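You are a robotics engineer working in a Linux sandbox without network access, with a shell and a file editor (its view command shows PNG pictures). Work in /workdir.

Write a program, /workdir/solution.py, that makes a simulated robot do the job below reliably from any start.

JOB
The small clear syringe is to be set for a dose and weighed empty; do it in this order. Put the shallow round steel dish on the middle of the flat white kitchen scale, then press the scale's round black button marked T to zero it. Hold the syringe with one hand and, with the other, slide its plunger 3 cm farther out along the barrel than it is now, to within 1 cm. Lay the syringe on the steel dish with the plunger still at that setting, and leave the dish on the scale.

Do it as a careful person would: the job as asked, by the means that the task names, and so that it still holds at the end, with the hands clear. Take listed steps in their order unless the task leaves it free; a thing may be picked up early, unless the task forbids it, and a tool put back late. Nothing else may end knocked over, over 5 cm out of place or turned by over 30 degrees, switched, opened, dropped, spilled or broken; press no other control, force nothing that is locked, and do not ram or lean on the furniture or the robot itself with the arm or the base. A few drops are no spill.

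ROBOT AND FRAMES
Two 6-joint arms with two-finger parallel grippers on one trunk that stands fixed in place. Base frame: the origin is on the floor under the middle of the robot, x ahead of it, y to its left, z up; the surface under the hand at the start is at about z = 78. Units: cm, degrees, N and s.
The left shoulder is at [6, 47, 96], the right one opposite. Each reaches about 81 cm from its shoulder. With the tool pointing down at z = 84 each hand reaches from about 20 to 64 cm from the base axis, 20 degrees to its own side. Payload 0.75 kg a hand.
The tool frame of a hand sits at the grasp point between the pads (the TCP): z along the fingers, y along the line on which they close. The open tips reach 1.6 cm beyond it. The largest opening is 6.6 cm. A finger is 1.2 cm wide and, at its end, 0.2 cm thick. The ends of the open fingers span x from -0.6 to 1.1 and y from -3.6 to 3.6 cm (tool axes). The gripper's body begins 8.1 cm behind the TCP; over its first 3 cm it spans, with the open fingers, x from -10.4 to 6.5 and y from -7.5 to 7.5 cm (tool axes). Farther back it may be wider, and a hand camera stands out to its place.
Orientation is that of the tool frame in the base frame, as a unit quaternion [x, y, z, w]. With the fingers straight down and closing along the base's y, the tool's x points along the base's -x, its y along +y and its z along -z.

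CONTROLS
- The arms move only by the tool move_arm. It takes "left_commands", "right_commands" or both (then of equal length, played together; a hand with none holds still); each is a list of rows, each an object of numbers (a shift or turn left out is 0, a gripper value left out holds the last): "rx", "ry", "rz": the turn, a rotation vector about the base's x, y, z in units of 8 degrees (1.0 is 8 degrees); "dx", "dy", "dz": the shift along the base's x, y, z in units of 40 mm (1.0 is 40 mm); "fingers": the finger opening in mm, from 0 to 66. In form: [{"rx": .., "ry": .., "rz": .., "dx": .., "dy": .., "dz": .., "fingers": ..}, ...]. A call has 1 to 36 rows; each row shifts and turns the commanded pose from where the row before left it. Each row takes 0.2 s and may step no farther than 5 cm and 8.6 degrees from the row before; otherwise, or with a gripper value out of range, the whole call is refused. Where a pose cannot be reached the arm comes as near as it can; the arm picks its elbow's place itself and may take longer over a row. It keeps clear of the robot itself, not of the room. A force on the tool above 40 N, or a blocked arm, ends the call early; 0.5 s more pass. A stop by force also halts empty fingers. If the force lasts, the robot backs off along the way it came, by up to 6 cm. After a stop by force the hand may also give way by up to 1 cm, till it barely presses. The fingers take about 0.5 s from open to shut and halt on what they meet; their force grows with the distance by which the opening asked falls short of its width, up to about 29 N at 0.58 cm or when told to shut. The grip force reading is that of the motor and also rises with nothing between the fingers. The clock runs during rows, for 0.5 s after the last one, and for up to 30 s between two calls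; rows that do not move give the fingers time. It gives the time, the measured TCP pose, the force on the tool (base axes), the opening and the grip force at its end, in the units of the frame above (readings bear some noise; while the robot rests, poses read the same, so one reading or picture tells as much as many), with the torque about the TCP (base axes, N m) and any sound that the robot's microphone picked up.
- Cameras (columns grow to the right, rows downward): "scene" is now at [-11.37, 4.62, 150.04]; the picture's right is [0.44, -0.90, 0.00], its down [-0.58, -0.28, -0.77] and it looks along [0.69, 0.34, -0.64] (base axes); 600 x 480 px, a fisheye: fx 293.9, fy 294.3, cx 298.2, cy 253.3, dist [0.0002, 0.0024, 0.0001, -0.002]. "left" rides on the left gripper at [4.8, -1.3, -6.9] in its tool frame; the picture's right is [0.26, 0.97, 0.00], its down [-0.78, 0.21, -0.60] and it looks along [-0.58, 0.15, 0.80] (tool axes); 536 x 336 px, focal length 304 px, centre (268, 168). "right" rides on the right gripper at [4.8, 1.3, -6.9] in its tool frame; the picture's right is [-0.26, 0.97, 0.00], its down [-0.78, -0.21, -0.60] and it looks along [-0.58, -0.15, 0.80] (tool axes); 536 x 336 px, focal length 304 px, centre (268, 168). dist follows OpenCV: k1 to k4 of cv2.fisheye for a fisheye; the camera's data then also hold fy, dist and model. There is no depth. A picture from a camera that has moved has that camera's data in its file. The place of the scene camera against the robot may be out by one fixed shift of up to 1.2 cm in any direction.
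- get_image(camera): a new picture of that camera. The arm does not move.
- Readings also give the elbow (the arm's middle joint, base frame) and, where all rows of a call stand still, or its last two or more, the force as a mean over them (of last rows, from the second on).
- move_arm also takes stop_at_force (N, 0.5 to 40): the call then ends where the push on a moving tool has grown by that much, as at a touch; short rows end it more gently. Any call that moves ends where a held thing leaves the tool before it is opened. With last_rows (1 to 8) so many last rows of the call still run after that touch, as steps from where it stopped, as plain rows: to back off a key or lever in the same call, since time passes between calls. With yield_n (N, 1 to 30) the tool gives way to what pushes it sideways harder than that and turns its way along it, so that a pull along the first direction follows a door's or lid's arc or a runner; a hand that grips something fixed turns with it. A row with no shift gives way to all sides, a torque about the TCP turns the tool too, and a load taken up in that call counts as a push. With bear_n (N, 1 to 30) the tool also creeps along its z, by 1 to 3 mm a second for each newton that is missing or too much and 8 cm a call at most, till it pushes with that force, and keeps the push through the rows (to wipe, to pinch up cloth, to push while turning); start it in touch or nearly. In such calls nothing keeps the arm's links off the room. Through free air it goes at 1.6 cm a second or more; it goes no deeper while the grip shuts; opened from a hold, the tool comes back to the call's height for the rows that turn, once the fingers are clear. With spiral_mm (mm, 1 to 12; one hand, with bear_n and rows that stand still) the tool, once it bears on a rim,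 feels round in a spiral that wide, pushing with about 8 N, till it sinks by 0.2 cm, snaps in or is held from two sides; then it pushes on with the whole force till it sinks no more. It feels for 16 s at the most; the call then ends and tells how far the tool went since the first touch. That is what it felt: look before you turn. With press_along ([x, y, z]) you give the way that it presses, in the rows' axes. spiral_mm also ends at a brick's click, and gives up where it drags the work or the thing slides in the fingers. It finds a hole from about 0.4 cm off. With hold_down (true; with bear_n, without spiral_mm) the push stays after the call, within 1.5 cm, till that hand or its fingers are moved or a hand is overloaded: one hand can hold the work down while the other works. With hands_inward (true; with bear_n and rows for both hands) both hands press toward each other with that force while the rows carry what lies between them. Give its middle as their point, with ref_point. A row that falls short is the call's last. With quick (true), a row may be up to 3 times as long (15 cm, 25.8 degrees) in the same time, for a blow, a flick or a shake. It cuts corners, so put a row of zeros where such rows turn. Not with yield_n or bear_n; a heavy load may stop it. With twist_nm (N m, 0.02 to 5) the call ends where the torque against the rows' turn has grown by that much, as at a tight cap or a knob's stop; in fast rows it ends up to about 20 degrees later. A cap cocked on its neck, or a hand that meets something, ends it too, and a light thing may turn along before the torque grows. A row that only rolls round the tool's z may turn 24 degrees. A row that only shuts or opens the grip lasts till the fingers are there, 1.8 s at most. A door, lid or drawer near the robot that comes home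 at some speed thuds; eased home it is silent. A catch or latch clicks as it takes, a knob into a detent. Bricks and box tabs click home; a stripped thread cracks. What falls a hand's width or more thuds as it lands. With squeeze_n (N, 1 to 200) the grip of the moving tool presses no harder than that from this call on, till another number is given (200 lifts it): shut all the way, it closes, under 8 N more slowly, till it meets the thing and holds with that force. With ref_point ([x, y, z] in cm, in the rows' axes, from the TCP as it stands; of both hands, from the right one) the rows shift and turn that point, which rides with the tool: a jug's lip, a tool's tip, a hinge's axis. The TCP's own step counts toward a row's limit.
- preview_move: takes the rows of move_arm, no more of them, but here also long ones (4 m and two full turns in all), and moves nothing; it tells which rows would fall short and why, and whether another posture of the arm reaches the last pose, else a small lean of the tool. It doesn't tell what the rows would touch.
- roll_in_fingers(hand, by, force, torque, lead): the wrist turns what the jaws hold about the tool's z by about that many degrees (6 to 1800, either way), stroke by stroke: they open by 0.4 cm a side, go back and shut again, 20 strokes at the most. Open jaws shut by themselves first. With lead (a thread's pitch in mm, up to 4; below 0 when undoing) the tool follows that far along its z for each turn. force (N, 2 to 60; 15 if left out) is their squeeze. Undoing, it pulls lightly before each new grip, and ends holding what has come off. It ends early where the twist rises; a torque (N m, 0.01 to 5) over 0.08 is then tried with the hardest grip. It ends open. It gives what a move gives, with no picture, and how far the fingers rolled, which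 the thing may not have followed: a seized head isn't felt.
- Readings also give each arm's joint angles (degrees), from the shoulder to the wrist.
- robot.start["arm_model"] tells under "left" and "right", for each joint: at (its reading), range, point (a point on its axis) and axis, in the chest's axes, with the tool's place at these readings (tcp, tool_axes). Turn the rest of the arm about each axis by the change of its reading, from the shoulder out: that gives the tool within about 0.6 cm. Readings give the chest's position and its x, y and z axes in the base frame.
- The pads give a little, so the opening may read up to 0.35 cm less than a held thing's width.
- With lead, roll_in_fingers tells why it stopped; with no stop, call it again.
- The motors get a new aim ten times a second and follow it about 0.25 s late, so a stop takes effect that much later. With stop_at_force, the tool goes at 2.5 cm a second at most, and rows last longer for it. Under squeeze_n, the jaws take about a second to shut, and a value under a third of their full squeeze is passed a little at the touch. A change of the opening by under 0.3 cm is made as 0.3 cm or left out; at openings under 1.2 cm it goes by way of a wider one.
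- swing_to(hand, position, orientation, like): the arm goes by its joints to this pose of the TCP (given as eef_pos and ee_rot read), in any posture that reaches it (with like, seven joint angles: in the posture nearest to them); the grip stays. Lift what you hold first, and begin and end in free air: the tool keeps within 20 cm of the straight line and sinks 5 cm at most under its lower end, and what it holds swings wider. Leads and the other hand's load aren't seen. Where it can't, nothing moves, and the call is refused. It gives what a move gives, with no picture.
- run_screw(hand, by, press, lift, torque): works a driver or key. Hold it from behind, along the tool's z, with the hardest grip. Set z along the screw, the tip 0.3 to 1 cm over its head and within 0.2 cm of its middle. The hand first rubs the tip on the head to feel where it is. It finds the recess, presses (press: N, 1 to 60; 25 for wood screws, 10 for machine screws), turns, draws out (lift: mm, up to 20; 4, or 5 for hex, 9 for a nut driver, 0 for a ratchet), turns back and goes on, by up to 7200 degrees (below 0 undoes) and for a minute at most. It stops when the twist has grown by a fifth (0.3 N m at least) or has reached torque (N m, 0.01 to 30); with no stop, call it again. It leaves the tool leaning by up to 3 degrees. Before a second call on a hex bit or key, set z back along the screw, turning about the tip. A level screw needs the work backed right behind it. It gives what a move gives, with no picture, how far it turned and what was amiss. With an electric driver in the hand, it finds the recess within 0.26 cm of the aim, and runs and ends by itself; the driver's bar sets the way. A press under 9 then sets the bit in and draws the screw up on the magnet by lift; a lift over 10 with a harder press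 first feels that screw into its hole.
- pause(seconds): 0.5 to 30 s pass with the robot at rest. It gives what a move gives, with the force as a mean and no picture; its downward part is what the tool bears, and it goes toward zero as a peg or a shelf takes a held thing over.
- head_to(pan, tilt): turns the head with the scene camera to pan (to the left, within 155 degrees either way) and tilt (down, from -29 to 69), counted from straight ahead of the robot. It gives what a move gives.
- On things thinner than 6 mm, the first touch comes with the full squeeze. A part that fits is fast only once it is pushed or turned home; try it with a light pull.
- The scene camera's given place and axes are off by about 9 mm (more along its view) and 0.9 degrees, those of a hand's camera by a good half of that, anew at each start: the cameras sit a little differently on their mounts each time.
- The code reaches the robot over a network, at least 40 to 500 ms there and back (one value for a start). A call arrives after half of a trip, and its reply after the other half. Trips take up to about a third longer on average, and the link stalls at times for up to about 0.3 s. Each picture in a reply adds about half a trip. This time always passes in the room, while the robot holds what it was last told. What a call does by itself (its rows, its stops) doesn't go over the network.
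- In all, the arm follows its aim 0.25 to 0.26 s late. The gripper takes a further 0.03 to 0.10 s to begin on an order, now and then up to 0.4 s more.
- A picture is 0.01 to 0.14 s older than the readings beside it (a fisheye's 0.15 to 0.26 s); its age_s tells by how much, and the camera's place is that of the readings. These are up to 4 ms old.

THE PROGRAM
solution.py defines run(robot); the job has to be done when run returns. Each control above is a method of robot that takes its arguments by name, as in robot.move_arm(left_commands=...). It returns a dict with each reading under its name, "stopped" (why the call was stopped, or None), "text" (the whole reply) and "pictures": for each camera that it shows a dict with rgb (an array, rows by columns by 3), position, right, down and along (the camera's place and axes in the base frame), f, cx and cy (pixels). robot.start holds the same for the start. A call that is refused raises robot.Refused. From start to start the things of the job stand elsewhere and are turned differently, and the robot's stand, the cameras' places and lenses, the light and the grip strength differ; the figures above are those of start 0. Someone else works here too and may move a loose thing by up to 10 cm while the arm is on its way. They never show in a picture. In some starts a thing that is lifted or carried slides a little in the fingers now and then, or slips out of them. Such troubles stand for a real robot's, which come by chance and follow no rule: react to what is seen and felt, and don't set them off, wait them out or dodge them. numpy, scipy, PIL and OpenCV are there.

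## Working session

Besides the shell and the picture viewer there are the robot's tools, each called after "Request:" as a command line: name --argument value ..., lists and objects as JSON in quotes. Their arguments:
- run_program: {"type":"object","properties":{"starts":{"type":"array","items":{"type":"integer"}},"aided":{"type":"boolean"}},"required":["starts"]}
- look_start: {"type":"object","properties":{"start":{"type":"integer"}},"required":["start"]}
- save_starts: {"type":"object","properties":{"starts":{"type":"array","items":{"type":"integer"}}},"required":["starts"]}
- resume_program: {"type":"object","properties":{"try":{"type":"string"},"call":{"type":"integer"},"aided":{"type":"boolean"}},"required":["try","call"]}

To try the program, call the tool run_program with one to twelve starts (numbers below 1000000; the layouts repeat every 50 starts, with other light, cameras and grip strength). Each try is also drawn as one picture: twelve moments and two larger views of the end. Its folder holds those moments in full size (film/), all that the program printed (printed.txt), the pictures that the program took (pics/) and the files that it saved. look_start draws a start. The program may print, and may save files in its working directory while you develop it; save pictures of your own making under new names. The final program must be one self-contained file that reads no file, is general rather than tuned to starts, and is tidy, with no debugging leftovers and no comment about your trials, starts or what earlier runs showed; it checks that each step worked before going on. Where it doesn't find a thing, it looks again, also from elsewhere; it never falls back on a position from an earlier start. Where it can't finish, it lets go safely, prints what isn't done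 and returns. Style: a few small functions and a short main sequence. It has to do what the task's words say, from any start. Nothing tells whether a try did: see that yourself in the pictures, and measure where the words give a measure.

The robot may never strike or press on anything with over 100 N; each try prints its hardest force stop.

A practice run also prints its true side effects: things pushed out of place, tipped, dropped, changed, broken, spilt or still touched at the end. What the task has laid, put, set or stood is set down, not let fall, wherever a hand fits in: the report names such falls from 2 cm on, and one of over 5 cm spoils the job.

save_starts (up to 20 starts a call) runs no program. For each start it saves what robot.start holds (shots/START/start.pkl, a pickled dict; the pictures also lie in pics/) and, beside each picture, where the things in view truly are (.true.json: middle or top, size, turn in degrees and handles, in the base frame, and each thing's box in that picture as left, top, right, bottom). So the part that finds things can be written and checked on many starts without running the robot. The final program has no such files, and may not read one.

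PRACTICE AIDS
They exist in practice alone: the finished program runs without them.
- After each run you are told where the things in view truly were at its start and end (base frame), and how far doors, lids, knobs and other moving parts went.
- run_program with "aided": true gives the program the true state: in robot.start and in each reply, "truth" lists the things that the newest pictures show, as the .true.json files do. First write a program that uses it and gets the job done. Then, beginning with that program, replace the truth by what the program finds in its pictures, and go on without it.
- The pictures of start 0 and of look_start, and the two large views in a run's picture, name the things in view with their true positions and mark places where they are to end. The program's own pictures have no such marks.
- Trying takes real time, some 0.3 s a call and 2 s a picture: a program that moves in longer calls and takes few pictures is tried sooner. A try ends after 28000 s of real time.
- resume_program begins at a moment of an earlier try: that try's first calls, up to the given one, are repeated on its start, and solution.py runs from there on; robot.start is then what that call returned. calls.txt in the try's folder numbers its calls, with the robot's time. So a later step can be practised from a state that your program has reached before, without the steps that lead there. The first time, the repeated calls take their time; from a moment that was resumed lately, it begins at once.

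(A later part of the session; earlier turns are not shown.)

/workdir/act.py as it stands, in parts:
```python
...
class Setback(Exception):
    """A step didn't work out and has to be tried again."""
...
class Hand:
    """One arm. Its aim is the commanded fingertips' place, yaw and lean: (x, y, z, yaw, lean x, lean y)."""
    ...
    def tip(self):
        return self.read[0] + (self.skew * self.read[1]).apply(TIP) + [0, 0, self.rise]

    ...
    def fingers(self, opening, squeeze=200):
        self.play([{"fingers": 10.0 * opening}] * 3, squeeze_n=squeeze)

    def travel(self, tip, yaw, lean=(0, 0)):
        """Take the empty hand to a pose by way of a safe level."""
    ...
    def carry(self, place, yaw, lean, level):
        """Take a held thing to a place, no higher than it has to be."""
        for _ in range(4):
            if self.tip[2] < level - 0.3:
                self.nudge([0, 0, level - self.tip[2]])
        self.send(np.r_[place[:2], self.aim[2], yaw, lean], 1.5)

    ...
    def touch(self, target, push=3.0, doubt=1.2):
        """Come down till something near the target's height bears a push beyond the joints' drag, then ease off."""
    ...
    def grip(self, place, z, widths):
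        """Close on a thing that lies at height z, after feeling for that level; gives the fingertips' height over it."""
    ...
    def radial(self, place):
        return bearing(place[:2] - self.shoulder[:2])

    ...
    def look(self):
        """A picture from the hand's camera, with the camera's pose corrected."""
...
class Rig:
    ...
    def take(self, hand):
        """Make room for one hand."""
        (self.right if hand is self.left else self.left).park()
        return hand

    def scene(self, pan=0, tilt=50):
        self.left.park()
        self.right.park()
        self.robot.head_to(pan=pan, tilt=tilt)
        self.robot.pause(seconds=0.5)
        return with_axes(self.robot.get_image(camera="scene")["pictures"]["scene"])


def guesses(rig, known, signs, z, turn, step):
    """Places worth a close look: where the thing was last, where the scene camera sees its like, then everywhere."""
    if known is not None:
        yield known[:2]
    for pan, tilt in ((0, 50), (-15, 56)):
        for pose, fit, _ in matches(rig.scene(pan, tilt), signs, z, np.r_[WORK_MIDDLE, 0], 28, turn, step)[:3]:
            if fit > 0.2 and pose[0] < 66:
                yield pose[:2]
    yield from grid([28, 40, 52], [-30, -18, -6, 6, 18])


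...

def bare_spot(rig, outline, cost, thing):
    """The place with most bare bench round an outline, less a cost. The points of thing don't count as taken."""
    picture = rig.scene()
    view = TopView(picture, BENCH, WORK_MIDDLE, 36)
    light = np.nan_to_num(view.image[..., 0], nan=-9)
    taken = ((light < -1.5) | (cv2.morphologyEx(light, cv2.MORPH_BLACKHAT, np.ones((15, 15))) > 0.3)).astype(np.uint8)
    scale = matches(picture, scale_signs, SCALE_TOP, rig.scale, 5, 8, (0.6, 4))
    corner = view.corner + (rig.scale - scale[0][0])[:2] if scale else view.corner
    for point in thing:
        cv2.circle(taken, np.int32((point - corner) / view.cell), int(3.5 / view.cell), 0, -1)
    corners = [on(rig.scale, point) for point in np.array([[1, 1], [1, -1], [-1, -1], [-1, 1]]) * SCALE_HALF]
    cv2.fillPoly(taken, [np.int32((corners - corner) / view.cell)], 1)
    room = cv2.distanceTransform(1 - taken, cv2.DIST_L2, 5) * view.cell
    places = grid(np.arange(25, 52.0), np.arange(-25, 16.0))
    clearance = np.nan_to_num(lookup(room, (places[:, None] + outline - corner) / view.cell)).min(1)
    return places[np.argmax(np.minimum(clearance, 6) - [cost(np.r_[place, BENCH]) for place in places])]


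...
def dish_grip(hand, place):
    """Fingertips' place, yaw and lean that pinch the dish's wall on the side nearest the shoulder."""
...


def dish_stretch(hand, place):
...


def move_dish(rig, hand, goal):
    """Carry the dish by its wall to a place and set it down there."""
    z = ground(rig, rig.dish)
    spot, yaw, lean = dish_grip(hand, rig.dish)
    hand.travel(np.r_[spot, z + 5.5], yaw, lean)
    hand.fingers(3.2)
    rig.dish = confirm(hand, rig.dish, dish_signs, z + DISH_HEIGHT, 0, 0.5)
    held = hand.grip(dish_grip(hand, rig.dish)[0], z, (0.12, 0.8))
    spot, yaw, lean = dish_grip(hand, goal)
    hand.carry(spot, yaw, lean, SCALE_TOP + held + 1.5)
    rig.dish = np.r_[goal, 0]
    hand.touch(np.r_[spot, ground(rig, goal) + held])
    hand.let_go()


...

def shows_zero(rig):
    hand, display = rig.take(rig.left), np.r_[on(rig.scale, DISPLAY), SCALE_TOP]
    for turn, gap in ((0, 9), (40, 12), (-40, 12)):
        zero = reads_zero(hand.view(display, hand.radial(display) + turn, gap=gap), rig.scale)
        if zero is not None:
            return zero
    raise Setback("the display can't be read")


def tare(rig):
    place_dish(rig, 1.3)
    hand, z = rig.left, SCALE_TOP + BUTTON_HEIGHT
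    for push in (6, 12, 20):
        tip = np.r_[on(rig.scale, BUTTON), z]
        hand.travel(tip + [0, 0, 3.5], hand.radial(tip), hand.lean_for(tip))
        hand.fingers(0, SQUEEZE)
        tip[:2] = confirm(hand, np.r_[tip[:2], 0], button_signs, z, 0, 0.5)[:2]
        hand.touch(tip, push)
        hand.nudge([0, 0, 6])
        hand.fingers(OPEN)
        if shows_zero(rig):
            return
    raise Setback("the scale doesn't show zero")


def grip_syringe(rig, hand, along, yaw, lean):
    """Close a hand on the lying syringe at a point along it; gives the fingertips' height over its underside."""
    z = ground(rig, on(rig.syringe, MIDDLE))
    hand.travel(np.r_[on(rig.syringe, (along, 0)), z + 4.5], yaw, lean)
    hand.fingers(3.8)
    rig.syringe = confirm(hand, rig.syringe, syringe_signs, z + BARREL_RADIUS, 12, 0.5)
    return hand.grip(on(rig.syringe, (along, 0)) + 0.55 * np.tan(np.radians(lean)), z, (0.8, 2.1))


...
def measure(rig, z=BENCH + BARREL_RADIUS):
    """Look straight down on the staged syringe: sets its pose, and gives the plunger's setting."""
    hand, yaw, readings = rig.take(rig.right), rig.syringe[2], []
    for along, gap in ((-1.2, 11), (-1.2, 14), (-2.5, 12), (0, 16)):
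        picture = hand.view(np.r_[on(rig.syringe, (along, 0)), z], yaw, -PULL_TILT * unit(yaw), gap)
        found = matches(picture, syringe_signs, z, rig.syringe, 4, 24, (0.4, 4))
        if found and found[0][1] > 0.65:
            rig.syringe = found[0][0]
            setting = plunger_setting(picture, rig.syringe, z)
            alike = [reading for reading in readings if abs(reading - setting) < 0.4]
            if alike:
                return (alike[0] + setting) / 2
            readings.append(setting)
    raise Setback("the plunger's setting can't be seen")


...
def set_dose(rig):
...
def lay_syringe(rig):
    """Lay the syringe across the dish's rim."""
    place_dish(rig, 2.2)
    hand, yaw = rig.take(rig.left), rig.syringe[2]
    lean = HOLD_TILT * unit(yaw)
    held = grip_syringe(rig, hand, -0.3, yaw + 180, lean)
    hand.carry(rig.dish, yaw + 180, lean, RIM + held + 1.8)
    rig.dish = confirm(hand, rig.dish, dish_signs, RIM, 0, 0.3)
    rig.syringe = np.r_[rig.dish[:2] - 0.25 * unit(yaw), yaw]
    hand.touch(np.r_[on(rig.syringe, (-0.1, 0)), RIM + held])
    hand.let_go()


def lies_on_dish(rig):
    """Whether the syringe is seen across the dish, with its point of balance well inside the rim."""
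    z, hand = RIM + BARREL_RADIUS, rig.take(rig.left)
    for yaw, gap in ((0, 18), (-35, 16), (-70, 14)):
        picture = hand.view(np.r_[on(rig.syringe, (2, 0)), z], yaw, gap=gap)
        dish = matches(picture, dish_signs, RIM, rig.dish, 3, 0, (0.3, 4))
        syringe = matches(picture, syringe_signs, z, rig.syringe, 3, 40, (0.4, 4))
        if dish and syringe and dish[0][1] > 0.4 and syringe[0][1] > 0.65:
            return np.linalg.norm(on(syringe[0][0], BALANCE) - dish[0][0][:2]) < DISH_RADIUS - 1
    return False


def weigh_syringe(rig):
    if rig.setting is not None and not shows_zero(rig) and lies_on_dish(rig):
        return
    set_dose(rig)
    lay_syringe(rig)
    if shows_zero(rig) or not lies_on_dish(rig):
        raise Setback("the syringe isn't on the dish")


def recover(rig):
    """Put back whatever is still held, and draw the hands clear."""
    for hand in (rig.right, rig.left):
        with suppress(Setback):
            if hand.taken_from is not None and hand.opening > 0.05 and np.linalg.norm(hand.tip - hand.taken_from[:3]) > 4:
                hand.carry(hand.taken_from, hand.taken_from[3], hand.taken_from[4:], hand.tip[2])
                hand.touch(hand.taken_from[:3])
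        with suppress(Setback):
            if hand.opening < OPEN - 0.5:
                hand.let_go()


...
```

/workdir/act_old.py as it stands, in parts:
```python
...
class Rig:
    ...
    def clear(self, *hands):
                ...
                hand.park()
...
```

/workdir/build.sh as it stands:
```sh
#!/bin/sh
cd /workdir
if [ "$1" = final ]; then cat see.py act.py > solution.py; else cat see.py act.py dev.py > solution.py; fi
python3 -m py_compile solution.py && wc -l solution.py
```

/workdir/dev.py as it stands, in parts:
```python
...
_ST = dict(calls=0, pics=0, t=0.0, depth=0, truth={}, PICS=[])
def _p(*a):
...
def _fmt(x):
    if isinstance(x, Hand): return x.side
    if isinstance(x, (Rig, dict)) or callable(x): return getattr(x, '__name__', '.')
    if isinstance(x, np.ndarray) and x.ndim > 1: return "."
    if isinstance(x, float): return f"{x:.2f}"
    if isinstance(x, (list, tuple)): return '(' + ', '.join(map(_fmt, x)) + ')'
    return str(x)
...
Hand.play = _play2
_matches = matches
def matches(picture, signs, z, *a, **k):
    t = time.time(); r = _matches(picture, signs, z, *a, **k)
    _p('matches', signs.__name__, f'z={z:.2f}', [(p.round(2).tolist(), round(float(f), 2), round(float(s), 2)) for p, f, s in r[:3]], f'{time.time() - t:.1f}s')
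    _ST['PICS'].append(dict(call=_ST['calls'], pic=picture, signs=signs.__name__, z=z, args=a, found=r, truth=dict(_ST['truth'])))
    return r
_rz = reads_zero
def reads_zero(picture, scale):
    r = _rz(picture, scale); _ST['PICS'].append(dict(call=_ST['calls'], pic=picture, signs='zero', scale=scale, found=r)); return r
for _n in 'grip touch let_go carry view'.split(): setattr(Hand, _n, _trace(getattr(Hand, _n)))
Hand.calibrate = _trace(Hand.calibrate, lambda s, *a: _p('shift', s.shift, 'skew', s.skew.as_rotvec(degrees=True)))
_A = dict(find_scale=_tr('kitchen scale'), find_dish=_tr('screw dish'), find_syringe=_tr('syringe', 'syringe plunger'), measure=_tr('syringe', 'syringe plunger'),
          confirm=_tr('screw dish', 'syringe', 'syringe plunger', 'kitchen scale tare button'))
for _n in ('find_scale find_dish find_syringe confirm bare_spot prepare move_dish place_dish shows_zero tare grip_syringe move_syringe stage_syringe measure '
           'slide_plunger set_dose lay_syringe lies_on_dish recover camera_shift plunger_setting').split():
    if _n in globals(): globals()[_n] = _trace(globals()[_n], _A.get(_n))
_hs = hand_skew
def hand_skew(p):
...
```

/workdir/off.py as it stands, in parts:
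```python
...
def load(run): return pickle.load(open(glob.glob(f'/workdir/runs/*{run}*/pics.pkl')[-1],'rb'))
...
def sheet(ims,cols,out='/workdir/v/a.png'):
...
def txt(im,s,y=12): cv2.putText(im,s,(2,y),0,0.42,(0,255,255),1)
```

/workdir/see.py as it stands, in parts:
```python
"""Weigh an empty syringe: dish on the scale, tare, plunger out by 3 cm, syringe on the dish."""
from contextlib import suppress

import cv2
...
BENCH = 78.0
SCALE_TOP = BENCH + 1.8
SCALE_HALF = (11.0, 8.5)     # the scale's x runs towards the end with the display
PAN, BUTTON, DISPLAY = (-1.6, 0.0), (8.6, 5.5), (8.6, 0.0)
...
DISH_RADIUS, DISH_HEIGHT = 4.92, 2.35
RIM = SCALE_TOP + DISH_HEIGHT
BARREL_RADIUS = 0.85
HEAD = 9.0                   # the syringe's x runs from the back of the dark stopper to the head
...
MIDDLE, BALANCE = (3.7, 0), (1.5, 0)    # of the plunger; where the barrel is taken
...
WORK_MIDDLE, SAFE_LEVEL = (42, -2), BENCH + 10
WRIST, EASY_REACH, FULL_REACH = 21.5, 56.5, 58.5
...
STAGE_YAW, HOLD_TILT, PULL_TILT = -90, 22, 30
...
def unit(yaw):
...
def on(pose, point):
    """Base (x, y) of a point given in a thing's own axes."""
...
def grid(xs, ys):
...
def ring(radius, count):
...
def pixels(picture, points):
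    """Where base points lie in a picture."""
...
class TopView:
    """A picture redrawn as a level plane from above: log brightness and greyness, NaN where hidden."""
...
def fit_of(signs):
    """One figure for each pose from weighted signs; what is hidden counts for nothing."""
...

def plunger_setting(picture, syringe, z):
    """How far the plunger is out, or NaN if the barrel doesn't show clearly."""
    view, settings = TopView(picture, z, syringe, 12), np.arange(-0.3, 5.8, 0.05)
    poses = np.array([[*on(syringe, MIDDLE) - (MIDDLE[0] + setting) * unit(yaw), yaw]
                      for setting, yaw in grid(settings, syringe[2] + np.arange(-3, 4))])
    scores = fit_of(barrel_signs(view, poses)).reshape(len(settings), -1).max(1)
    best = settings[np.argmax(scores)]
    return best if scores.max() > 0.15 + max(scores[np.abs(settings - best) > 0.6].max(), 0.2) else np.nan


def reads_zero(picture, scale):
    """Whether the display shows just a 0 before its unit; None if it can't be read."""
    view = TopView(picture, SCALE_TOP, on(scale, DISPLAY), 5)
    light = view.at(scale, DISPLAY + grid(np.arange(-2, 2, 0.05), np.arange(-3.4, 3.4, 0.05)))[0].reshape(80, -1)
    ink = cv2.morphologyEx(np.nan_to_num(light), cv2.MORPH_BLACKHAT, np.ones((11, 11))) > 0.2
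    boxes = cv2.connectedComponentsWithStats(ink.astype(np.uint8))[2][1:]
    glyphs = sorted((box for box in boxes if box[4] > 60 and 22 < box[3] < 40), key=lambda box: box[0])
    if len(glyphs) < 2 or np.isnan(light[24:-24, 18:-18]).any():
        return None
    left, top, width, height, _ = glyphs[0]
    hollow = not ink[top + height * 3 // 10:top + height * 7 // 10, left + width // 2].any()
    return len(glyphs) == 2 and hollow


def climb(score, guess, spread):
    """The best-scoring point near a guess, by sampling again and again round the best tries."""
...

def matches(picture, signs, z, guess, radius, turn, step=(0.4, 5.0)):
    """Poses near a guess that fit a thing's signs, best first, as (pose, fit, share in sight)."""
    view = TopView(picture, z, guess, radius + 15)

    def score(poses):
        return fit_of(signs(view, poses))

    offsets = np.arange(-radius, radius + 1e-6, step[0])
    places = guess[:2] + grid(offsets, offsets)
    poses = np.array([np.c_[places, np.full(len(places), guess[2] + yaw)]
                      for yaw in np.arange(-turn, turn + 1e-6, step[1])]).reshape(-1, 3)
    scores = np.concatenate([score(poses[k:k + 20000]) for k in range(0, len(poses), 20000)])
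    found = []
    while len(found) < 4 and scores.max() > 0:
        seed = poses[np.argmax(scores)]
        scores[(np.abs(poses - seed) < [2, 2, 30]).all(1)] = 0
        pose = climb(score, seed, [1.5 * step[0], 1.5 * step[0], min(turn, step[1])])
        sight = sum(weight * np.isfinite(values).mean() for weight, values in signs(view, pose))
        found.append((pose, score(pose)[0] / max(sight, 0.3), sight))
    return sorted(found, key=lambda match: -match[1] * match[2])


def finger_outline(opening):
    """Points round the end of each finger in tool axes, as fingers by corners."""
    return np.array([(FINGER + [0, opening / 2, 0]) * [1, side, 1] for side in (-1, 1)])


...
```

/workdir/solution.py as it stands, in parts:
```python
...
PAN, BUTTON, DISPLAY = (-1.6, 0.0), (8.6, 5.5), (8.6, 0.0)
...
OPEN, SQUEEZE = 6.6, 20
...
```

```bash
cd /workdir; cat > t15.py <<'E'
from off import *
for run in sorted(glob.glob('runs/*/pics.pkl')):
  if run.split('/')[1]<sys.argv[1]: continue
  for e in pickle.load(open(run,'rb')):
    if e['signs']=='dish_signs' and e['found'] and e['args'][1]==1.5 and e['call']<150 and e['found'][0][1]>0.6:
        T=e['truth']['screw dish']; p0=e['found'][0][0]
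        R=[(dz,matches(e['pic'],dish_signs,e['z']+dz,p0,2.5,0,(0.25,4))[0]) for dz in np.arange(-1.5,1.6,0.25)]
        dz,m=max(R,key=lambda r:r[1][1])
        print(run.split('/')[1],e['call'],'fit %.2f'%e['found'][0][1],'best dz',dz,'fit %.2f'%m[1],'shift',(m[0]-p0)[:2],'err0',p0[:2]-T['centre'][:2],'err1',m[0][:2]-T['centre'][:2])
E
python3 t15.py 007
```

```text
007_start0 31 fit 0.80 best dz -0.25 fit 0.82 shift [ 0.34 -0.  ] err0 [-0.1  0.1] err1 [0.24 0.1 ]
007_start1 31 fit 0.83 best dz 0.0 fit 0.83 shift [-0.01  0.02] err0 [0.37 0.75] err1 [0.36 0.77]
008_start2 57 fit 0.67 best dz 0.25 fit 0.68 shift [-0.26  0.02] err0 [-0.25 -0.33] err1 [-0.51 -0.3 ]
008_start3 33 fit 0.92 best dz -0.25 fit 0.95 shift [ 0.23 -0.12] err0 [0.14 0.42] err1 [0.37 0.3 ]
008_start4 32 fit 0.89 best dz 0.5 fit 0.95 shift [-0.25  0.04] err0 [0.65 0.54] err1 [0.4  0.57]
008_start5 31 fit 0.85 best dz -0.75 fit 0.93 shift [0.42 0.14] err0 [-0.76 -0.48] err1 [-0.34 -0.34]
008_start6 33 fit 0.94 best dz -0.25 fit 0.97 shift [ 0.18 -0.08] err0 [-0.12  0.05] err1 [ 0.06 -0.04]
008_start7 31 fit 0.74 best dz -0.75 fit 0.83 shift [0.56 0.04] err0 [-0.29  1.59] err1 [0.27 1.63]
008_start7 62 fit 0.75 best dz -0.75 fit 0.86 shift [0.59 0.08] err0 [-0.06  0.75] err1 [0.53 0.83]
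009_start10 32 fit 0.91 best dz -0.25 fit 0.93 shift [ 0.28 -0.05] err0 [-0.24  0.13] err1 [0.04 0.09]
009_start10 71 fit 0.82 best dz -0.25 fit 0.85 shift [0.34 0.02] err0 [-0.45 -0.1 ] err1 [-0.11 -0.08]
009_start11 32 fit 0.83 best dz -0.25 fit 0.85 shift [ 0.19 -0.08] err0 [-0.05  0.2 ] err1 [0.14 0.12]
009_start12 37 fit 0.65 best dz 0.75 fit 0.72 shift [-0.49 -0.12] err0 [-0.36 -1.1 ] err1 [-0.85 -1.22]
009_start13 32 fit 0.74 best dz -0.5 fit 0.80 shift [0.46 0.12] err0 [-0.24  0.32] err1 [0.22 0.45]
009_start13 76 fit 0.71 best dz 0.0 fit 0.72 shift [-0.01 -0.01] err0 [0.05 0.23] err1 [0.04 0.22]
009_start8 47 fit 0.85 best dz -0.5 fit 0.86 shift [ 0.43 -0.09] err0 [-0.03  0.63] err1 [0.4  0.54]
009_start9 32 fit 0.89 best dz -0.5 fit 0.90 shift [ 0.4  -0.03] err0 [-0.63 -0.64] err1 [-0.23 -0.67]
009_start9 71 fit 0.84 best dz -0.5 fit 0.89 shift [0.56 0.25] err0 [-0.85 -0.53] err1 [-0.29 -0.28]
009_start9 112 fit 0.84 best dz -0.75 fit 0.90 shift [0.76 0.04] err0 [-0.84 -0.49] err1 [-0.08 -0.45]
010_start11 45 fit 0.86 best dz 0.0 fit 0.86 shift [0.04 0.02] err0 [-0.05  0.24] err1 [-0.01  0.27]
010_start14 36 fit 0.78 best dz -1.0 fit 0.88 shift [0.78 0.19] err0 [0.46 1.88] err1 [1.25 2.06]
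010_start15 33 fit 0.87 best dz 0.25 fit 0.90 shift [-0.45 -0.09] err0 [0.29 0.08] err1 [-0.16 -0.  ]
010_start16 45 fit 0.89 best dz 0.0 fit 0.89 shift [ 0. -0.] err0 [-0.55 -0.29] err1 [-0.55 -0.3 ]
010_start17 32 fit 0.94 best dz -0.75 fit 0.96 shift [ 0.54 -0.03] err0 [-0.53 -0.57] err1 [ 0.01 -0.6 ]
010_start17 71 fit 0.91 best dz -0.5 fit 0.95 shift [ 0.52 -0.06] err0 [-0.6  -0.64] err1 [-0.08 -0.7 ]
010_start18 34 fit 0.86 best dz 0.0 fit 0.86 shift [-0.01 -0.01] err0 [0.37 0.25] err1 [0.36 0.24]
010_start19 32 fit 0.79 best dz 0.0 fit 0.81 shift [0.12 0.07] err0 [-0.08  0.02] err1 [0.05 0.08]
010_start9 58 fit 0.92 best dz -0.25 fit 0.94 shift [ 0.27 -0.06] err0 [-0.66 -0.58] err1 [-0.39 -0.64]
```

```bash
cd /workdir; cp act.py act_v3.py; cp see.py see_v3.py; python3 - <<'E'
s=open('see.py').read()
def rep(a,b):
    global s
    assert s.count(a)==1,a
    s=s.replace(a,b)
rep('from contextlib import suppress\n','from collections import namedtuple\nfrom contextlib import suppress\n')
rep('''    glyphs = sorted((box for box in boxes if box[4] > 60 and 22 < box[3] < 40), key=lambda box: box[0])
    if len(glyphs) < 2 or np.isnan(light[24:-24, 18:-18]).any():
        return None
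''','''    glyphs = sorted((box for box in boxes if box[4] > 40 and box[3] > 8), key=lambda box: box[0])
    if len(glyphs) < 2 or not all(22 < box[3] < 40 for box in glyphs) or np.isnan(light[24:-24, 18:-18]).any():
        return None
''')
a=s.index('def matches'); b=s.index('def finger_outline')
s=s[:a]+'''def matches(picture, kind, z, guess, radius, turn):
    """Poses near a guess that fit a kind of thing at height z, as (pose, fit, share in sight)."""
    view = TopView(picture, z, guess, radius + 15)

    def score(poses):
        return fit_of(kind.signs(view, poses))

    step = min(kind.step * max(view.cell / 0.15, 1), radius / 6)
    offsets, turns = np.arange(-radius, radius + 1e-6, step), np.arange(-turn, turn + 1e-6, 6)
    poses = guess + np.stack(np.meshgrid(offsets, offsets, turns), -1).reshape(-1, 3)
    scores = np.concatenate([score(poses[k:k + 20000]) for k in range(0, len(poses), 20000)])
    found = []
    while len(found) < 4 and scores.max() > 0:
        seed = poses[np.argmax(scores)]
        scores[(np.abs(poses - seed) < [2, 2, 30]).all(1)] = 0
        pose = climb(score, seed, [1.5 * step, 1.5 * step, min(turn, 6)])
        sight = sum(weight * np.isfinite(values).mean() for weight, values in kind.signs(view, pose))
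        found.append((pose, score(pose)[0] / max(sight, 0.3), sight))
    return found


def locate(picture, kind, z, guess, radius, turn, leniency=0.0):
    """The pose of a thing near a guess, or None if it doesn't show there."""
    found = [match for level in kind.levels for match in matches(picture, kind, z + level, guess, radius, turn)]
    pose, fit, _ = max(found, key=lambda match: match[1] * np.sqrt(match[2]), default=(None, 0, 0))
    return pose if fit > kind.least - leniency else None


'''+s[b:]
rep('''def plunger_setting(''','''# What shows a thing, the least fit, its middle, its turns either way, the search step, the heights to try.
Kind = namedtuple("Kind", "signs least middle turn step levels", defaults=((0, 0), 0, 0.4, (0,)))
SCALE = Kind(scale_signs, 0.65, turn=180, step=0.9)
KEY = Kind(button_signs, 0.6)
DISH = Kind(dish_signs, 0.6, step=0.35, levels=(-1, -0.5, 0, 0.5, 1))
SYRINGE = Kind(syringe_signs, 0.65, MIDDLE, 180)
BAR = Kind(bar_signs, 0.2, turn=90)


def plunger_setting(''')
open('see.py','w').write(s)

s=open('act.py').read()
a=s.index('def guesses'); b=s.index('def bare_spot')
s=s[:a]+'''def guesses(rig, known, kind, z):
    """Places worth a close look: where the thing was last, where the scene camera sees its like, then everywhere."""
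    if known is not None:
        yield known[:2]
    for pan, tilt in ((0, 50), (-15, 56)):
        found = matches(rig.scene(pan, tilt), kind, z, np.r_[WORK_MIDDLE, 0], 28, kind.turn)
        for pose, fit, _ in sorted(found, key=lambda match: -match[1] * match[2])[:3]:
            if fit > 0.2 and pose[0] < 66:
                yield pose[:2]
    yield from grid([28, 40, 52], [-30, -18, -6, 6, 18])


def inspect(hand, place, kind, z, gap=12):
    """The thing's pose from a centred close look near a place; None if it isn't there."""
    for leniency in (0.15, 0.1, 0):
        picture = hand.view(np.r_[place, z], gap=gap)
        pose = locate(picture, kind, z, np.r_[place, 0], 8, kind.turn, leniency)
        if pose is None:
            return None
        if np.linalg.norm(on(pose, kind.middle) - place) < 2.5:
            return locate(picture, kind, z, pose, 1, min(kind.turn, 6))
        place = on(pose, kind.middle)
    return None


def confirm(hand, pose, kind, z, leniency=0.0):
    """The thing's pose as seen from where the hand is now; a setback if it is no longer there."""
    seen = locate(hand.look(), kind, z, pose, 2, min(kind.turn, 12), leniency)
    if seen is None or np.linalg.norm((seen - pose)[:2]) > 3:
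        raise Setback("a thing is no longer where it was seen")
    return seen


def ground(rig, place):
    """Height of what a thing at this place lies on: the scale or the bench."""
    offset = place[:2] - rig.scale[:2]
    inside = np.abs([offset @ unit(rig.scale[2]), offset @ unit(rig.scale[2] + 90)]) < SCALE_HALF
    return SCALE_TOP if inside.all() else BENCH


def find_scale(rig):
    for place in guesses(rig, rig.scale, SCALE, SCALE_TOP):
        pose = inspect(rig.take(rig.left), place, SCALE, SCALE_TOP, gap=24)
        if pose is not None:
            rig.scale = pose
            return
    raise Setback("the scale wasn't found")


def find_dish(rig):
    """Sets the dish's pose, and gives the hand that saw it and can reach it."""
    for place in guesses(rig, rig.dish, DISH, BENCH + DISH_HEIGHT):
        hand = rig.take(rig.left if dish_stretch(rig.left, place) < FULL_REACH else rig.right)
        pose = inspect(hand, place, DISH, ground(rig, place) + DISH_HEIGHT)
        if pose is not None:
            rig.dish = pose
            return hand
    raise Setback("the dish wasn't found")


def find_syringe(rig):
    """Sets the syringe's pose, and gives the hand that saw it."""
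    known = None if rig.syringe is None else on(rig.syringe, MIDDLE)
    for place in guesses(rig, known, BAR, BENCH + BARREL_RADIUS):
        hand = rig.take(rig.right if place[1] < 0 else rig.left)
        pose = inspect(hand, place, SYRINGE, ground(rig, place) + BARREL_RADIUS)
        if pose is not None:
            rig.syringe = np.r_[pose[:2], (pose[2] - STAGE_YAW + 180) % 360 - 180 + STAGE_YAW]
            return hand
    raise Setback("the syringe wasn't found")


'''+s[b:]
rep('''    scale = matches(picture, scale_signs, SCALE_TOP, rig.scale, 5, 8, (0.6, 4))
    corner = view.corner + (rig.scale - scale[0][0])[:2] if scale else view.corner
''','''    scale = locate(picture, SCALE, SCALE_TOP, rig.scale, 5, 6)
    corner = view.corner if scale is None else view.corner + (rig.scale - scale)[:2]
''')
rep("confirm(hand, rig.dish, dish_signs, z + DISH_HEIGHT, 0, 0.5)","confirm(hand, rig.dish, DISH, z + DISH_HEIGHT)")
rep("confirm(hand, np.r_[tip[:2], 0], button_signs, z, 0, 0.5)","confirm(hand, np.r_[tip[:2], 0], KEY, z)")
rep("confirm(hand, rig.syringe, syringe_signs, z + BARREL_RADIUS, 12, 0.5)","confirm(hand, rig.syringe, SYRINGE, z + BARREL_RADIUS)")
rep("confirm(hand, rig.dish, dish_signs, RIM, 0, 0.3)","confirm(hand, rig.dish, DISH, RIM, leniency=0.15)")
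rep('''        found = matches(picture, syringe_signs, z, rig.syringe, 4, 24, (0.4, 4))
        if found and found[0][1] > 0.65:
            rig.syringe = found[0][0]
            setting = plunger_setting(picture, rig.syringe, z)
''','''        pose = locate(picture, SYRINGE, z, rig.syringe, 4, 24)
        if pose is not None:
            rig.syringe, setting = pose, plunger_setting(picture, pose, z)
''')
a=s.index('def shows_zero'); b=s.index('def tare')
s=s[:a]+'''def shows_zero(rig):
    """Read the display from several sides, since lamps glare on it, till two readings agree."""
    hand, display, readings = rig.take(rig.left), np.r_[on(rig.scale, DISPLAY), SCALE_TOP], []
    for turn in (60, 30, 0, -30):
        zero = reads_zero(hand.view(display, hand.radial(display) + turn, gap=10), rig.scale)
        if zero is not None and zero in readings:
            return zero
        readings.append(zero)
    raise Setback("the display can't be read")


'''+s[b:]
a=s.index('def lies_on_dish'); b=s.index('def recover')
s=s[:a]+'''def lies_on_dish(rig):
    """Whether the scale shows a weight and the syringe is seen across the dish, balanced well inside the rim."""
    if shows_zero(rig):
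        return False
    for yaw, gap in ((0, 18), (-35, 16), (25, 20)):
        picture = rig.left.view(np.r_[rig.dish[:2] + 2 * unit(STAGE_YAW), RIM], yaw, gap=gap)
        dish = locate(picture, DISH, RIM, rig.dish, 3, 0, leniency=0.15)
        syringe = locate(picture, SYRINGE, RIM + BARREL_RADIUS, np.r_[rig.dish[:2], STAGE_YAW], 4, 48)
        if dish is not None and syringe is not None:
            return np.linalg.norm(on(syringe, BALANCE) - dish[:2]) < DISH_RADIUS - 0.7
    return False


def weigh_syringe(rig):
    if rig.setting is not None and lies_on_dish(rig):
        return
    set_dose(rig)
    lay_syringe(rig)
    if not lies_on_dish(rig):
        raise Setback("the syringe isn't on the dish")


'''+s[b:]
open('act.py','w').write(s)

s=open('dev.py').read()
a=s.index('_matches = matches'); b=s.index('_rz = reads_zero')
s=s[:a]+'''_matches = matches
_FOUND = []
def matches(picture, kind, z, *a, **k):
    t = time.time(); r = _matches(picture, kind, z, *a, **k)
    _FOUND.extend((p, f, s, z) for p, f, s in r)
    if a[1] == 28:
        _p('matches', kind.signs.__name__, f'z={z:.2f}', [(p.round(2).tolist(), round(float(f), 2), round(float(s), 2)) for p, f, s in r[:4]], f'{time.time() - t:.1f}s')
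        _ST['PICS'].append(dict(call=_ST['calls'], pic=picture, signs=kind.signs.__name__, z=z, args=a, found=sorted(r, key=lambda m: -m[1] * m[2]), truth=dict(_ST['truth'])))
    return r
_locate = locate
def locate(picture, kind, z, *a, **k):
    _FOUND.clear(); t = time.time(); r = _locate(picture, kind, z, *a, **k)
    F = sorted(_FOUND, key=lambda m: -m[1] * np.sqrt(m[2])); F = F[:1] + [m for m in F[1:] if np.hypot(*(m[0] - F[0][0])[:2]) > 2][:1]
    _p('locate', kind.signs.__name__, f'z={z:.2f} r={a[1]}', 'NONE' if r is None else '', [(p.round(2).tolist(), round(float(f), 2), round(float(s), 2), round(zz - z, 1)) for p, f, s, zz in F], f'{time.time() - t:.1f}s')
    _ST['PICS'].append(dict(call=_ST['calls'], pic=picture, signs=kind.signs.__name__, z=z, args=a, found=[m[:3] for m in F], result=r, truth=dict(_ST['truth'])))
    return r
'''+s[b:]
s=s.replace("    if isinstance(x, Hand): return x.side\n","    if isinstance(x, Hand): return x.side\n    if isinstance(x, Kind): return x.signs.__name__\n")
open('dev.py','w').write(s)
E
./build.sh
cat > t16.py <<'E'
# replay stored looks through the current locate
from off import *
from collections import defaultdict
from multiprocessing import Pool
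import time
K={'dish_signs':(DISH,'screw dish'),'scale_signs':(SCALE,'kitchen scale'),'button_signs':(KEY,'kitchen scale tare button'),'syringe_signs':(SYRINGE,'syringe plunger'),'bar_signs':(BAR,'syringe plunger')}
def one(run):
  out=[]; seen=set()
  for e in pickle.load(open(run,'rb')):
    if e['signs'] not in K: continue
    kind,name=K[e['signs']]; T=e['truth'].get(name)
    if not T: continue
    r=e['args'][1]
    if r in(2.5,1): continue
    r=2 if r==1.5 else r
    turn=kind.turn if r>=8 else min(kind.turn,{2:12,4:24,3:48,5:6}[r])
    t=time.time()
    F=[(p,f,s,l) for l in (kind.levels if r<28 else (0,)) for p,f,s in matches(e['pic'],kind,e['z']+l,e['args'][0],r,turn)]
    F.sort(key=lambda m:-m[1]*(np.sqrt(m[2]) if r<28 else m[2]))
    c=np.array(T['centre'][:2])
    err=lambda m: np.hypot(*((on(m[0],(4.85,0)) if kind is SYRINGE else m[0][:2])-c))
    def ok(m):
        if err(m)>(4.5 if e['pic'].get('model')=='fisheye' else 2.7): return False
        if kind is SYRINGE: return abs((m[0][2]-e['truth']['syringe']['yaw']+180)%360-180)<12
        if kind is SCALE: return abs((m[0][2]-90+180)%360-180)<12
        return True
    g=[m for m in F if ok(m)]; b=[m for m in F if not ok(m) and err(m)>3.5 or (not ok(m) and kind in(SYRINGE,SCALE))]
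    out.append(((e['signs'],r),run.split('/')[1],e['call'],bool(g) and g[0] is F[0],g[0][1] if g else np.nan,b[0][1] if b else 0,err(g[0]) if g else np.nan,time.time()-t))
  return out
if __name__=='__main__':
    runs=[r for r in sorted(glob.glob('runs/*/pics.pkl')) if r.split('/')[1]>=sys.argv[1]]
    S=defaultdict(list)
    for x in sum(Pool(2).map(one,runs),[]): S[x[0]].append(x[1:])
    for k,v in sorted(S.items()):
        a=np.array([x[2:] for x in v],float)
        print(k,len(v),'first',int(a[:,0].sum()),'true',np.nanpercentile(a[:,1],[0,10,50]),'false',np.percentile(a[:,2],[50,100]),'err',np.nanpercentile(a[:,3],[50,90,100]),'t %.1f'%a[:,4].mean())
        for x in v:
            if not x[2] or (k[1]<28 and x[3]<K[k[0]][0].least+0.04): print('    ',x[:3],np.array(x[3:6]))
E
OMP_NUM_THREADS=1 python3 t16.py 008; python3 - <<'E'
import sys; sys.path.insert(0,'/workdir')
import os; os.chdir('/workdir')
from off import *
for run in sorted(glob.glob('runs/*/pics.pkl')):
  if run.split('/')[1]>='007': print(run.split('/')[1][-2:],[str(reads_zero(e['pic'],e['scale']))[0] for e in pickle.load(open(run,'rb')) if e['signs']=='zero'],end=' ')
E
```

```text
962 solution.py
('bar_signs', 28) 20 first 19 true [0.32 0.45 0.63] false [0.   0.77] err [2.54 4.12 4.35] t 0.5
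     ('010_start18', 94, False) [ nan 0.77  nan]
('button_signs', 2) 19 first 19 true [0.9  0.91 0.92] false [0.   0.37] err [0.18 0.42 1.3 ] t 0.1
('dish_signs', 2) 63 first 59 true [0.6  0.72 0.86] false [0.   0.61] err [0.37 1.39 2.45] t 0.4
     ('008_start2', 31, True) [0.6  0.52 2.09]
     ('009_start8', 32, False) [ nan 0.32  nan]
     ('010_start11', 32, False) [ nan 0.34  nan]
     ('010_start16', 32, False) [ nan 0.25  nan]
     ('010_start9', 32, False) [ nan 0.53  nan]
('dish_signs', 3) 22 first 19 true [0.08 0.74 0.85] false [0.39 0.51] err [0.32 2.   2.34] t 0.4
     ('009_start11', 292, False) [0.17 0.37 2.23]
     ('009_start11', 294, False) [0.08 0.27 2.34]
     ('009_start11', 296, False) [nan  0. nan]
('dish_signs', 8) 90 first 90 true [0.56 0.74 0.91] false [0.47 0.57] err [0.41 0.91 2.25] t 0.5
     ('009_start12', 30, True) [0.58 0.48 1.39]
     ('009_start12', 33, True) [0.56 0.45 2.1 ]
('dish_signs', 28) 20 first 20 true [0.61 0.65 0.82] false [0.45 0.53] err [1.48 2.09 3.57] t 0.1
('scale_signs', 5) 22 first 22 true [0.81 0.83 0.89] false [0.5  0.57] err [1.71 2.42 3.17] t 0.1
('scale_signs', 8) 87 first 87 true [0.89 0.9  0.94] false [0.64 0.74] err [0.38 0.79 1.4 ] t 0.2
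('scale_signs', 28) 20 first 20 true [0.81 0.85 0.89] false [0.64 0.66] err [1.69 2.46 3.17] t 0.6
('syringe_signs', 2) 86 first 86 true [0.68 0.9  0.94] false [0.17 0.87] err [0.42 0.89 1.73] t 0.1
     ('010_start15', 249, True) [0.68 0.53 1.46]
('syringe_signs', 3) 22 first 19 true [0.33 0.65 0.75] false [0.56 0.64] err [0.46 1.26 2.  ] t 0.1
     ('009_start11', 292, False) [ nan 0.54  nan]
     ('009_start11', 294, False) [ nan 0.56  nan]
     ('009_start11', 296, False) [0.33 0.48 1.73]
     ('010_start11', 259, True) [0.66 0.56 0.63]
     ('010_start16', 252, True) [0.6  0.5  0.24]
     ('010_start19', 273, True) [0.66 0.49 0.3 ]
('syringe_signs', 4) 84 first 84 true [0.84 0.92 0.94] false [0.46 0.7 ] err [0.52 0.7  0.84] t 0.1
('syringe_signs', 8) 55 first 52 true [0.73 0.79 0.85] false [0.64 0.74] err [0.48 1.52 1.99] t 0.6
     ('010_start18', 96, False) [ nan 0.43  nan]
     ('010_start18', 98, False) [ nan 0.44  nan]
     ('010_start18', 100, False) [ nan 0.44  nan]
t0 ['T', 'F'] t1 ['T', 'F'] t2 ['T', 'F'] t3 ['T', 'F'] t4 ['T', 'F'] t5 ['T', 'F'] t6 ['T', 'F'] t7 ['T', 'F'] 10 ['T', 'F'] 11 ['T', 'T', 'T', 'T'] 12 ['T', 'F'] 13 ['T', 'F'] t8 ['T', 'F'] t9 [] 11 ['T', 'F'] 14 ['T', 'F'] 15 ['T', 'N', 'N', 'F'] 16 ['T', 'F'] 17 ['T', 'F'] 18 ['T', 'F'] 19 ['T', 'F'] t9 ['T', 'F'] 
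```

```bash
cd /workdir; cat > pv.py <<'E'
# pv.py run:call ...  raw pictures with the best match marked
from off import *
ims=[]
for a in sys.argv[1:]:
  run,c=a.split(':')
  for e in load(run):
    if e['call']==int(c) and 'pic' in e and e['signs']!='zero':
        im=e['pic']['rgb'][...,::-1].copy(); best=e
  for e in [best]:
        if e['found']:
            p=e['found'][0][0]
            P={'dish_signs':ring(DISH_RADIUS,16),'syringe_signs':[(0,0),(HEAD,0)],'bar_signs':[(-4.5,0),(4.5,0)]}.get(e['signs'],[(0,0)])
            for x in P:
                u=pixels(e['pic'],np.r_[on(p,x),e['z']]); cv2.circle(im,np.int32(u),2,(0,0,255),-1)
        txt(im,f"{run} {e['call']} {e['found'][0][1] if e['found'] else 0:.2f}"); ims.append(im)
sheet(ims,2)
E
python3 pv.py 009_start12:33 010_start16:252 010_start19:273 010_start18:94; python3 lg.py 010_start18 90 125 b | grep -E "matches|truth syringe \[" | cut -c1-170
```

```text
94 matches bar_signs z=78.85 [([31.06, 27.09, -90.3], 0.77, 1.0), ([31.06, 27.09, 89.7], 0.77, 1.0), ([31.05, 27.06, -90.24], 0.77, 1.0)] 0.6s
96 matches syringe_signs z=78.85 [([30.98, 20.3, 14.71], 0.43, 1.0), ([30.95, 20.44, 13.68], 0.43, 1.0), ([30.86, 23.51, -10.7], 0.4, 1.0)] 0.5s
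98 matches syringe_signs z=78.85 [([30.96, 20.45, 13.76], 0.44, 1.0), ([30.95, 20.46, 13.67], 0.44, 1.0), ([30.81, 22.76, -4.82], 0.42, 1.0)] 0.5s
100 matches syringe_signs z=78.85 [([30.85, 21.86, 2.18], 0.44, 1.0), ([30.98, 20.48, 13.57], 0.44, 1.0), ([30.83, 22.84, -5.29], 0.42, 1.0)] 0.4s
104 matches bar_signs z=78.85 [([52.15, -18.77, 76.26], 0.7, 1.0), ([52.16, -18.79, 76.27], 0.7, 1.0), ([52.17, -18.75, 76.12], 0.7, 1.0)] 0.5s
106 matches syringe_signs z=78.85 [([50.47, -14.71, -105.17], 0.8, 1.0), ([50.47, -14.71, -105.23], 0.8, 1.0), ([48.1, -23.2, 73.26], 0.64, 1.0)] 0.5s
108 matches syringe_signs z=78.85 [([50.52, -14.7, -105.46], 0.79, 1.0), ([48.22, -23.21, 74.28], 0.61, 1.0), ([51.3, -12.3, -105.03], 0.55, 1.0)] 0.5s
108 truth syringe [50.1, -15.9, 78.8] -105.0
112 matches scale_signs z=79.80 [([52.11, 13.16, 89.62], 0.81, 1.0), ([50.05, 12.1, 104.55], 0.49, 1.0), ([52.09, 16.68, 92.2], 0.48, 1.0)] 0.1s
116 matches syringe_signs z=78.85 [([50.46, -14.79, -104.86], 0.91, 0.6)] 0.1s
116 truth syringe [50.1, -15.9, 78.8] -105.0
```

View /workdir/v/a.png

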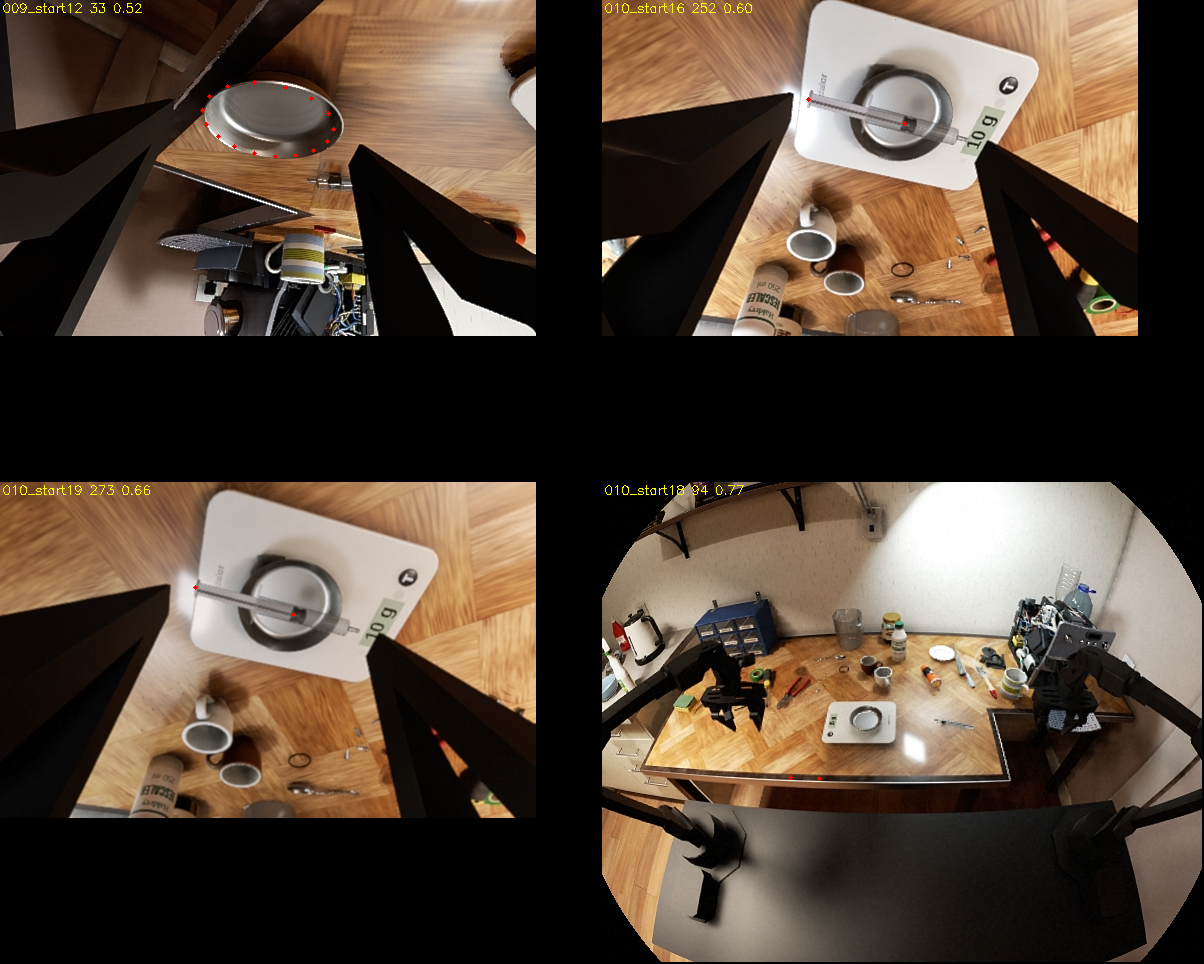

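```bash
cd /workdir; python3 - <<'E'
s=open('see.py').read()
def rep(a,b):
    global s
    assert s.count(a)==1,a
    s=s.replace(a,b)
rep("DISH = Kind(dish_signs, 0.6,","DISH = Kind(dish_signs, 0.5,")
rep("scores[(np.abs(poses - seed) < [2, 2, 30]).all(1)] = 0","scores[(np.abs(poses - seed) < [2 + radius / 8, 2 + radius / 8, 30]).all(1)] = 0")
rep("while len(found) < 4 and","while len(found) < 3 + radius / 4 and")
open('see.py','w').write(s)
s=open('act.py').read()
rep('''        for pose, fit, _ in sorted(found, key=lambda match: -match[1] * match[2])[:3]:
            if fit > 0.2 and pose[0] < 66:
                yield pose[:2]
''','''        places = []
        for pose, fit, _ in sorted(found, key=lambda match: -match[1] * match[2]):
            if fit > 0.25 and pose[0] < 66 and all(np.linalg.norm(pose[:2] - place) > 6 for place in places):
                places.append(pose[:2])
        yield from places[:4]
''')
rep("np.linalg.norm((seen - pose)[:2]) > 3:","np.linalg.norm((seen - pose)[:2]) > 2.7:")
rep("confirm(hand, rig.dish, DISH, RIM, leniency=0.15)","confirm(hand, rig.dish, DISH, RIM)")
rep("def confirm(hand, pose, kind, z, leniency=0.0):","def confirm(hand, pose, kind, z):")
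rep("min(kind.turn, 12), leniency)","min(kind.turn, 12))")
rep("rig.dish, 3, 0, leniency=0.15)","rig.dish, 3, 0)")
rep("STAGE_YAW], 4, 48)","STAGE_YAW], 4, 48, leniency=0.08)")
open('act.py','w').write(s)
E
cat > t17.py <<'E'
from off import *
v=[]; b=[]
for run in sorted(glob.glob('runs/*/pics.pkl')):
  if run.split('/')[1]<'010': continue
  for e in pickle.load(open(run,'rb')):
    if e['signs']=='dish_signs' and e['args'][1]==8 and e['z']>82:
        v.append(max(m[1] for m in matches(e['pic'],SYRINGE,83,np.r_[e['found'][0][0][:2],-90],4,48)))
    if e['signs']=='syringe_signs' and e['args'][1]==8:
        b.append(max([m[1] for l in DISH.levels for m in matches(e['pic'],DISH,80.35+l,e['args'][0],8,0) if m[2]>0.5],default=0))
print(np.sort(v)); print(np.sort(b))
E
python3 t17.py; OMP_NUM_THREADS=1 python3 t16.py 010 | grep -v "^  "
```

```text
[0.41 0.42 0.44 0.46 0.47 0.47 0.47 0.47 0.47 0.48 0.48 0.48 0.48 0.49 0.51 0.51 0.51]
[0.24 0.28 0.29 0.32 0.34 0.35 0.36 0.36 0.36 0.36 0.37 0.37 0.37 0.37 0.37 0.37 0.39 0.4  0.4  0.4  0.41 0.41 0.45 0.46 0.87]
('bar_signs', 28) 9 first 8 true [0.32 0.47 0.66] false [0.44 0.77] err [2.91 4.04 4.15] t 0.5
('button_signs', 2) 8 first 8 true [0.9  0.91 0.92] false [0.   0.33] err [0.15 0.59 1.3 ] t 0.0
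('dish_signs', 2) 20 first 17 true [0.75 0.77 0.85] false [0.  0.6] err [0.44 1.14 2.45] t 0.3
('dish_signs', 3) 9 first 9 true [0.8  0.82 0.86] false [0.4  0.51] err [0.22 0.75 2.  ] t 0.3
('dish_signs', 8) 32 first 32 true [0.69 0.75 0.9 ] false [0.45 0.56] err [0.39 1.35 2.25] t 0.5
('dish_signs', 28) 8 first 8 true [0.63 0.69 0.84] false [0.45 0.51] err [1.35 2.11 2.18] t 0.2
('scale_signs', 5) 10 first 10 true [0.81 0.82 0.87] false [0.5  0.55] err [1.66 2.44 2.78] t 0.1
('scale_signs', 8) 30 first 30 true [0.89 0.91 0.95] false [0.64 0.74] err [0.27 1.27 1.4 ] t 0.2
('scale_signs', 28) 8 first 8 true [0.81 0.82 0.87] false [0.63 0.66] err [1.92 2.51 2.77] t 0.6
('syringe_signs', 2) 34 first 34 true [0.68 0.9  0.94] false [0.   0.87] err [0.39 1.03 1.73] t 0.1
('syringe_signs', 3) 9 first 9 true [0.6  0.65 0.73] false [0.56 0.64] err [0.27 0.9  2.  ] t 0.1
('syringe_signs', 4) 32 first 32 true [0.91 0.92 0.94] false [0.45 0.67] err [0.4  0.7  0.84] t 0.1
('syringe_signs', 8) 25 first 22 true [0.78 0.8  0.85] false [0.65 0.74] err [0.39 1.09 1.94] t 0.5
```

```bash
cd /workdir; python3 - <<'E'
s=open('act.py').read()
def rep(a,b):
    global s
    assert s.count(a)==1,a
    s=s.replace(a,b)
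rep('''    z = ground(rig, rig.dish)
    spot, yaw, lean = dish_grip(hand, rig.dish)
    hand.travel(np.r_[spot, z + 5.5], yaw, lean)
    hand.fingers(3.2)
    rig.dish = confirm(hand, rig.dish, DISH, z + DISH_HEIGHT)
    held = hand.grip(dish_grip(hand, rig.dish)[0], z, (0.12, 0.8))
    spot, yaw, lean = dish_grip(hand, goal)
    hand.carry(spot, yaw, lean, SCALE_TOP + held + 1.5)
    rig.dish = np.r_[goal, 0]
    hand.touch(np.r_[spot, ground(rig, goal) + held])
''','''    dish, z, rig.dish = rig.dish, ground(rig, rig.dish), None
    spot, yaw, lean = dish_grip(hand, dish)
    hand.travel(np.r_[spot, z + 5.5], yaw, lean)
    hand.fingers(3.2)
    dish = confirm(hand, dish, DISH, z + DISH_HEIGHT)
    held = hand.grip(dish_grip(hand, dish)[0], z, (0.12, 0.8))
    spot, yaw, lean = dish_grip(hand, goal)
    hand.carry(spot, yaw, lean, SCALE_TOP + held + 1.5)
    hand.touch(np.r_[spot, ground(rig, goal) + held])
    rig.dish = np.r_[goal, 0]
''')
rep('''    for yaw, gap in ((0, 18), (-35, 16), (25, 20)):
        picture = rig.left.view(np.r_[rig.dish[:2] + 2 * unit(STAGE_YAW), RIM], yaw, gap=gap)
        dish = locate(picture, DISH, RIM, rig.dish, 3, 0)
        syringe = locate(picture, SYRINGE, RIM + BARREL_RADIUS, np.r_[rig.dish[:2], STAGE_YAW], 4, 48, leniency=0.08)
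''','''    guess = np.r_[on(rig.scale, PAN), STAGE_YAW]
    for yaw, gap in ((0, 18), (-35, 16), (25, 20)):
        picture = rig.left.view(np.r_[on(guess, (2, 0)), RIM], yaw, gap=gap)
        dish = locate(picture, DISH, RIM, guess, 4, 0)
        syringe = locate(picture, SYRINGE, RIM + BARREL_RADIUS, guess, 4, 48, leniency=0.08)
''')
open('act.py','w').write(s)
E
cat > fault.py <<'E'

# ---- development only: let a carried thing go part way, once for each kind of carry
_carry = Hand.carry
_DROPPED = set()
def _carry2(s, place, yaw, lean, level):
    who = sys._getframe(1).f_code.co_name
    if who == 'recover' or who in _DROPPED or who not in FAULTS: return _carry(s, place, yaw, lean, level)
    _DROPPED.add(who)
    rng = np.random.default_rng(int(abs(s.robot.start['left_eef_pos'][0]) * 100) + len(_DROPPED))
    f = rng.choice([0.0, 0.2, 0.4, 0.6, 0.8, 1.0])
    mid = s.aim + f * (np.r_[place[:2], 0, yaw, lean] - s.aim)
    _carry(s, mid[:2], mid[3], mid[4:], level)
    print('test drop in', who, 'at', f, 'height', round(s.tip[2] - BENCH, 1))
    s.fingers(s.opening + 1.2); s.fingers(0, SQUEEZE)
    raise Setback('test drop')
Hand.carry = _carry2
E
./build.sh; (echo "FAULTS=('move_dish','move_syringe','lay_syringe')"; cat fault.py) >> solution.py
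```

```text
965 solution.py
```

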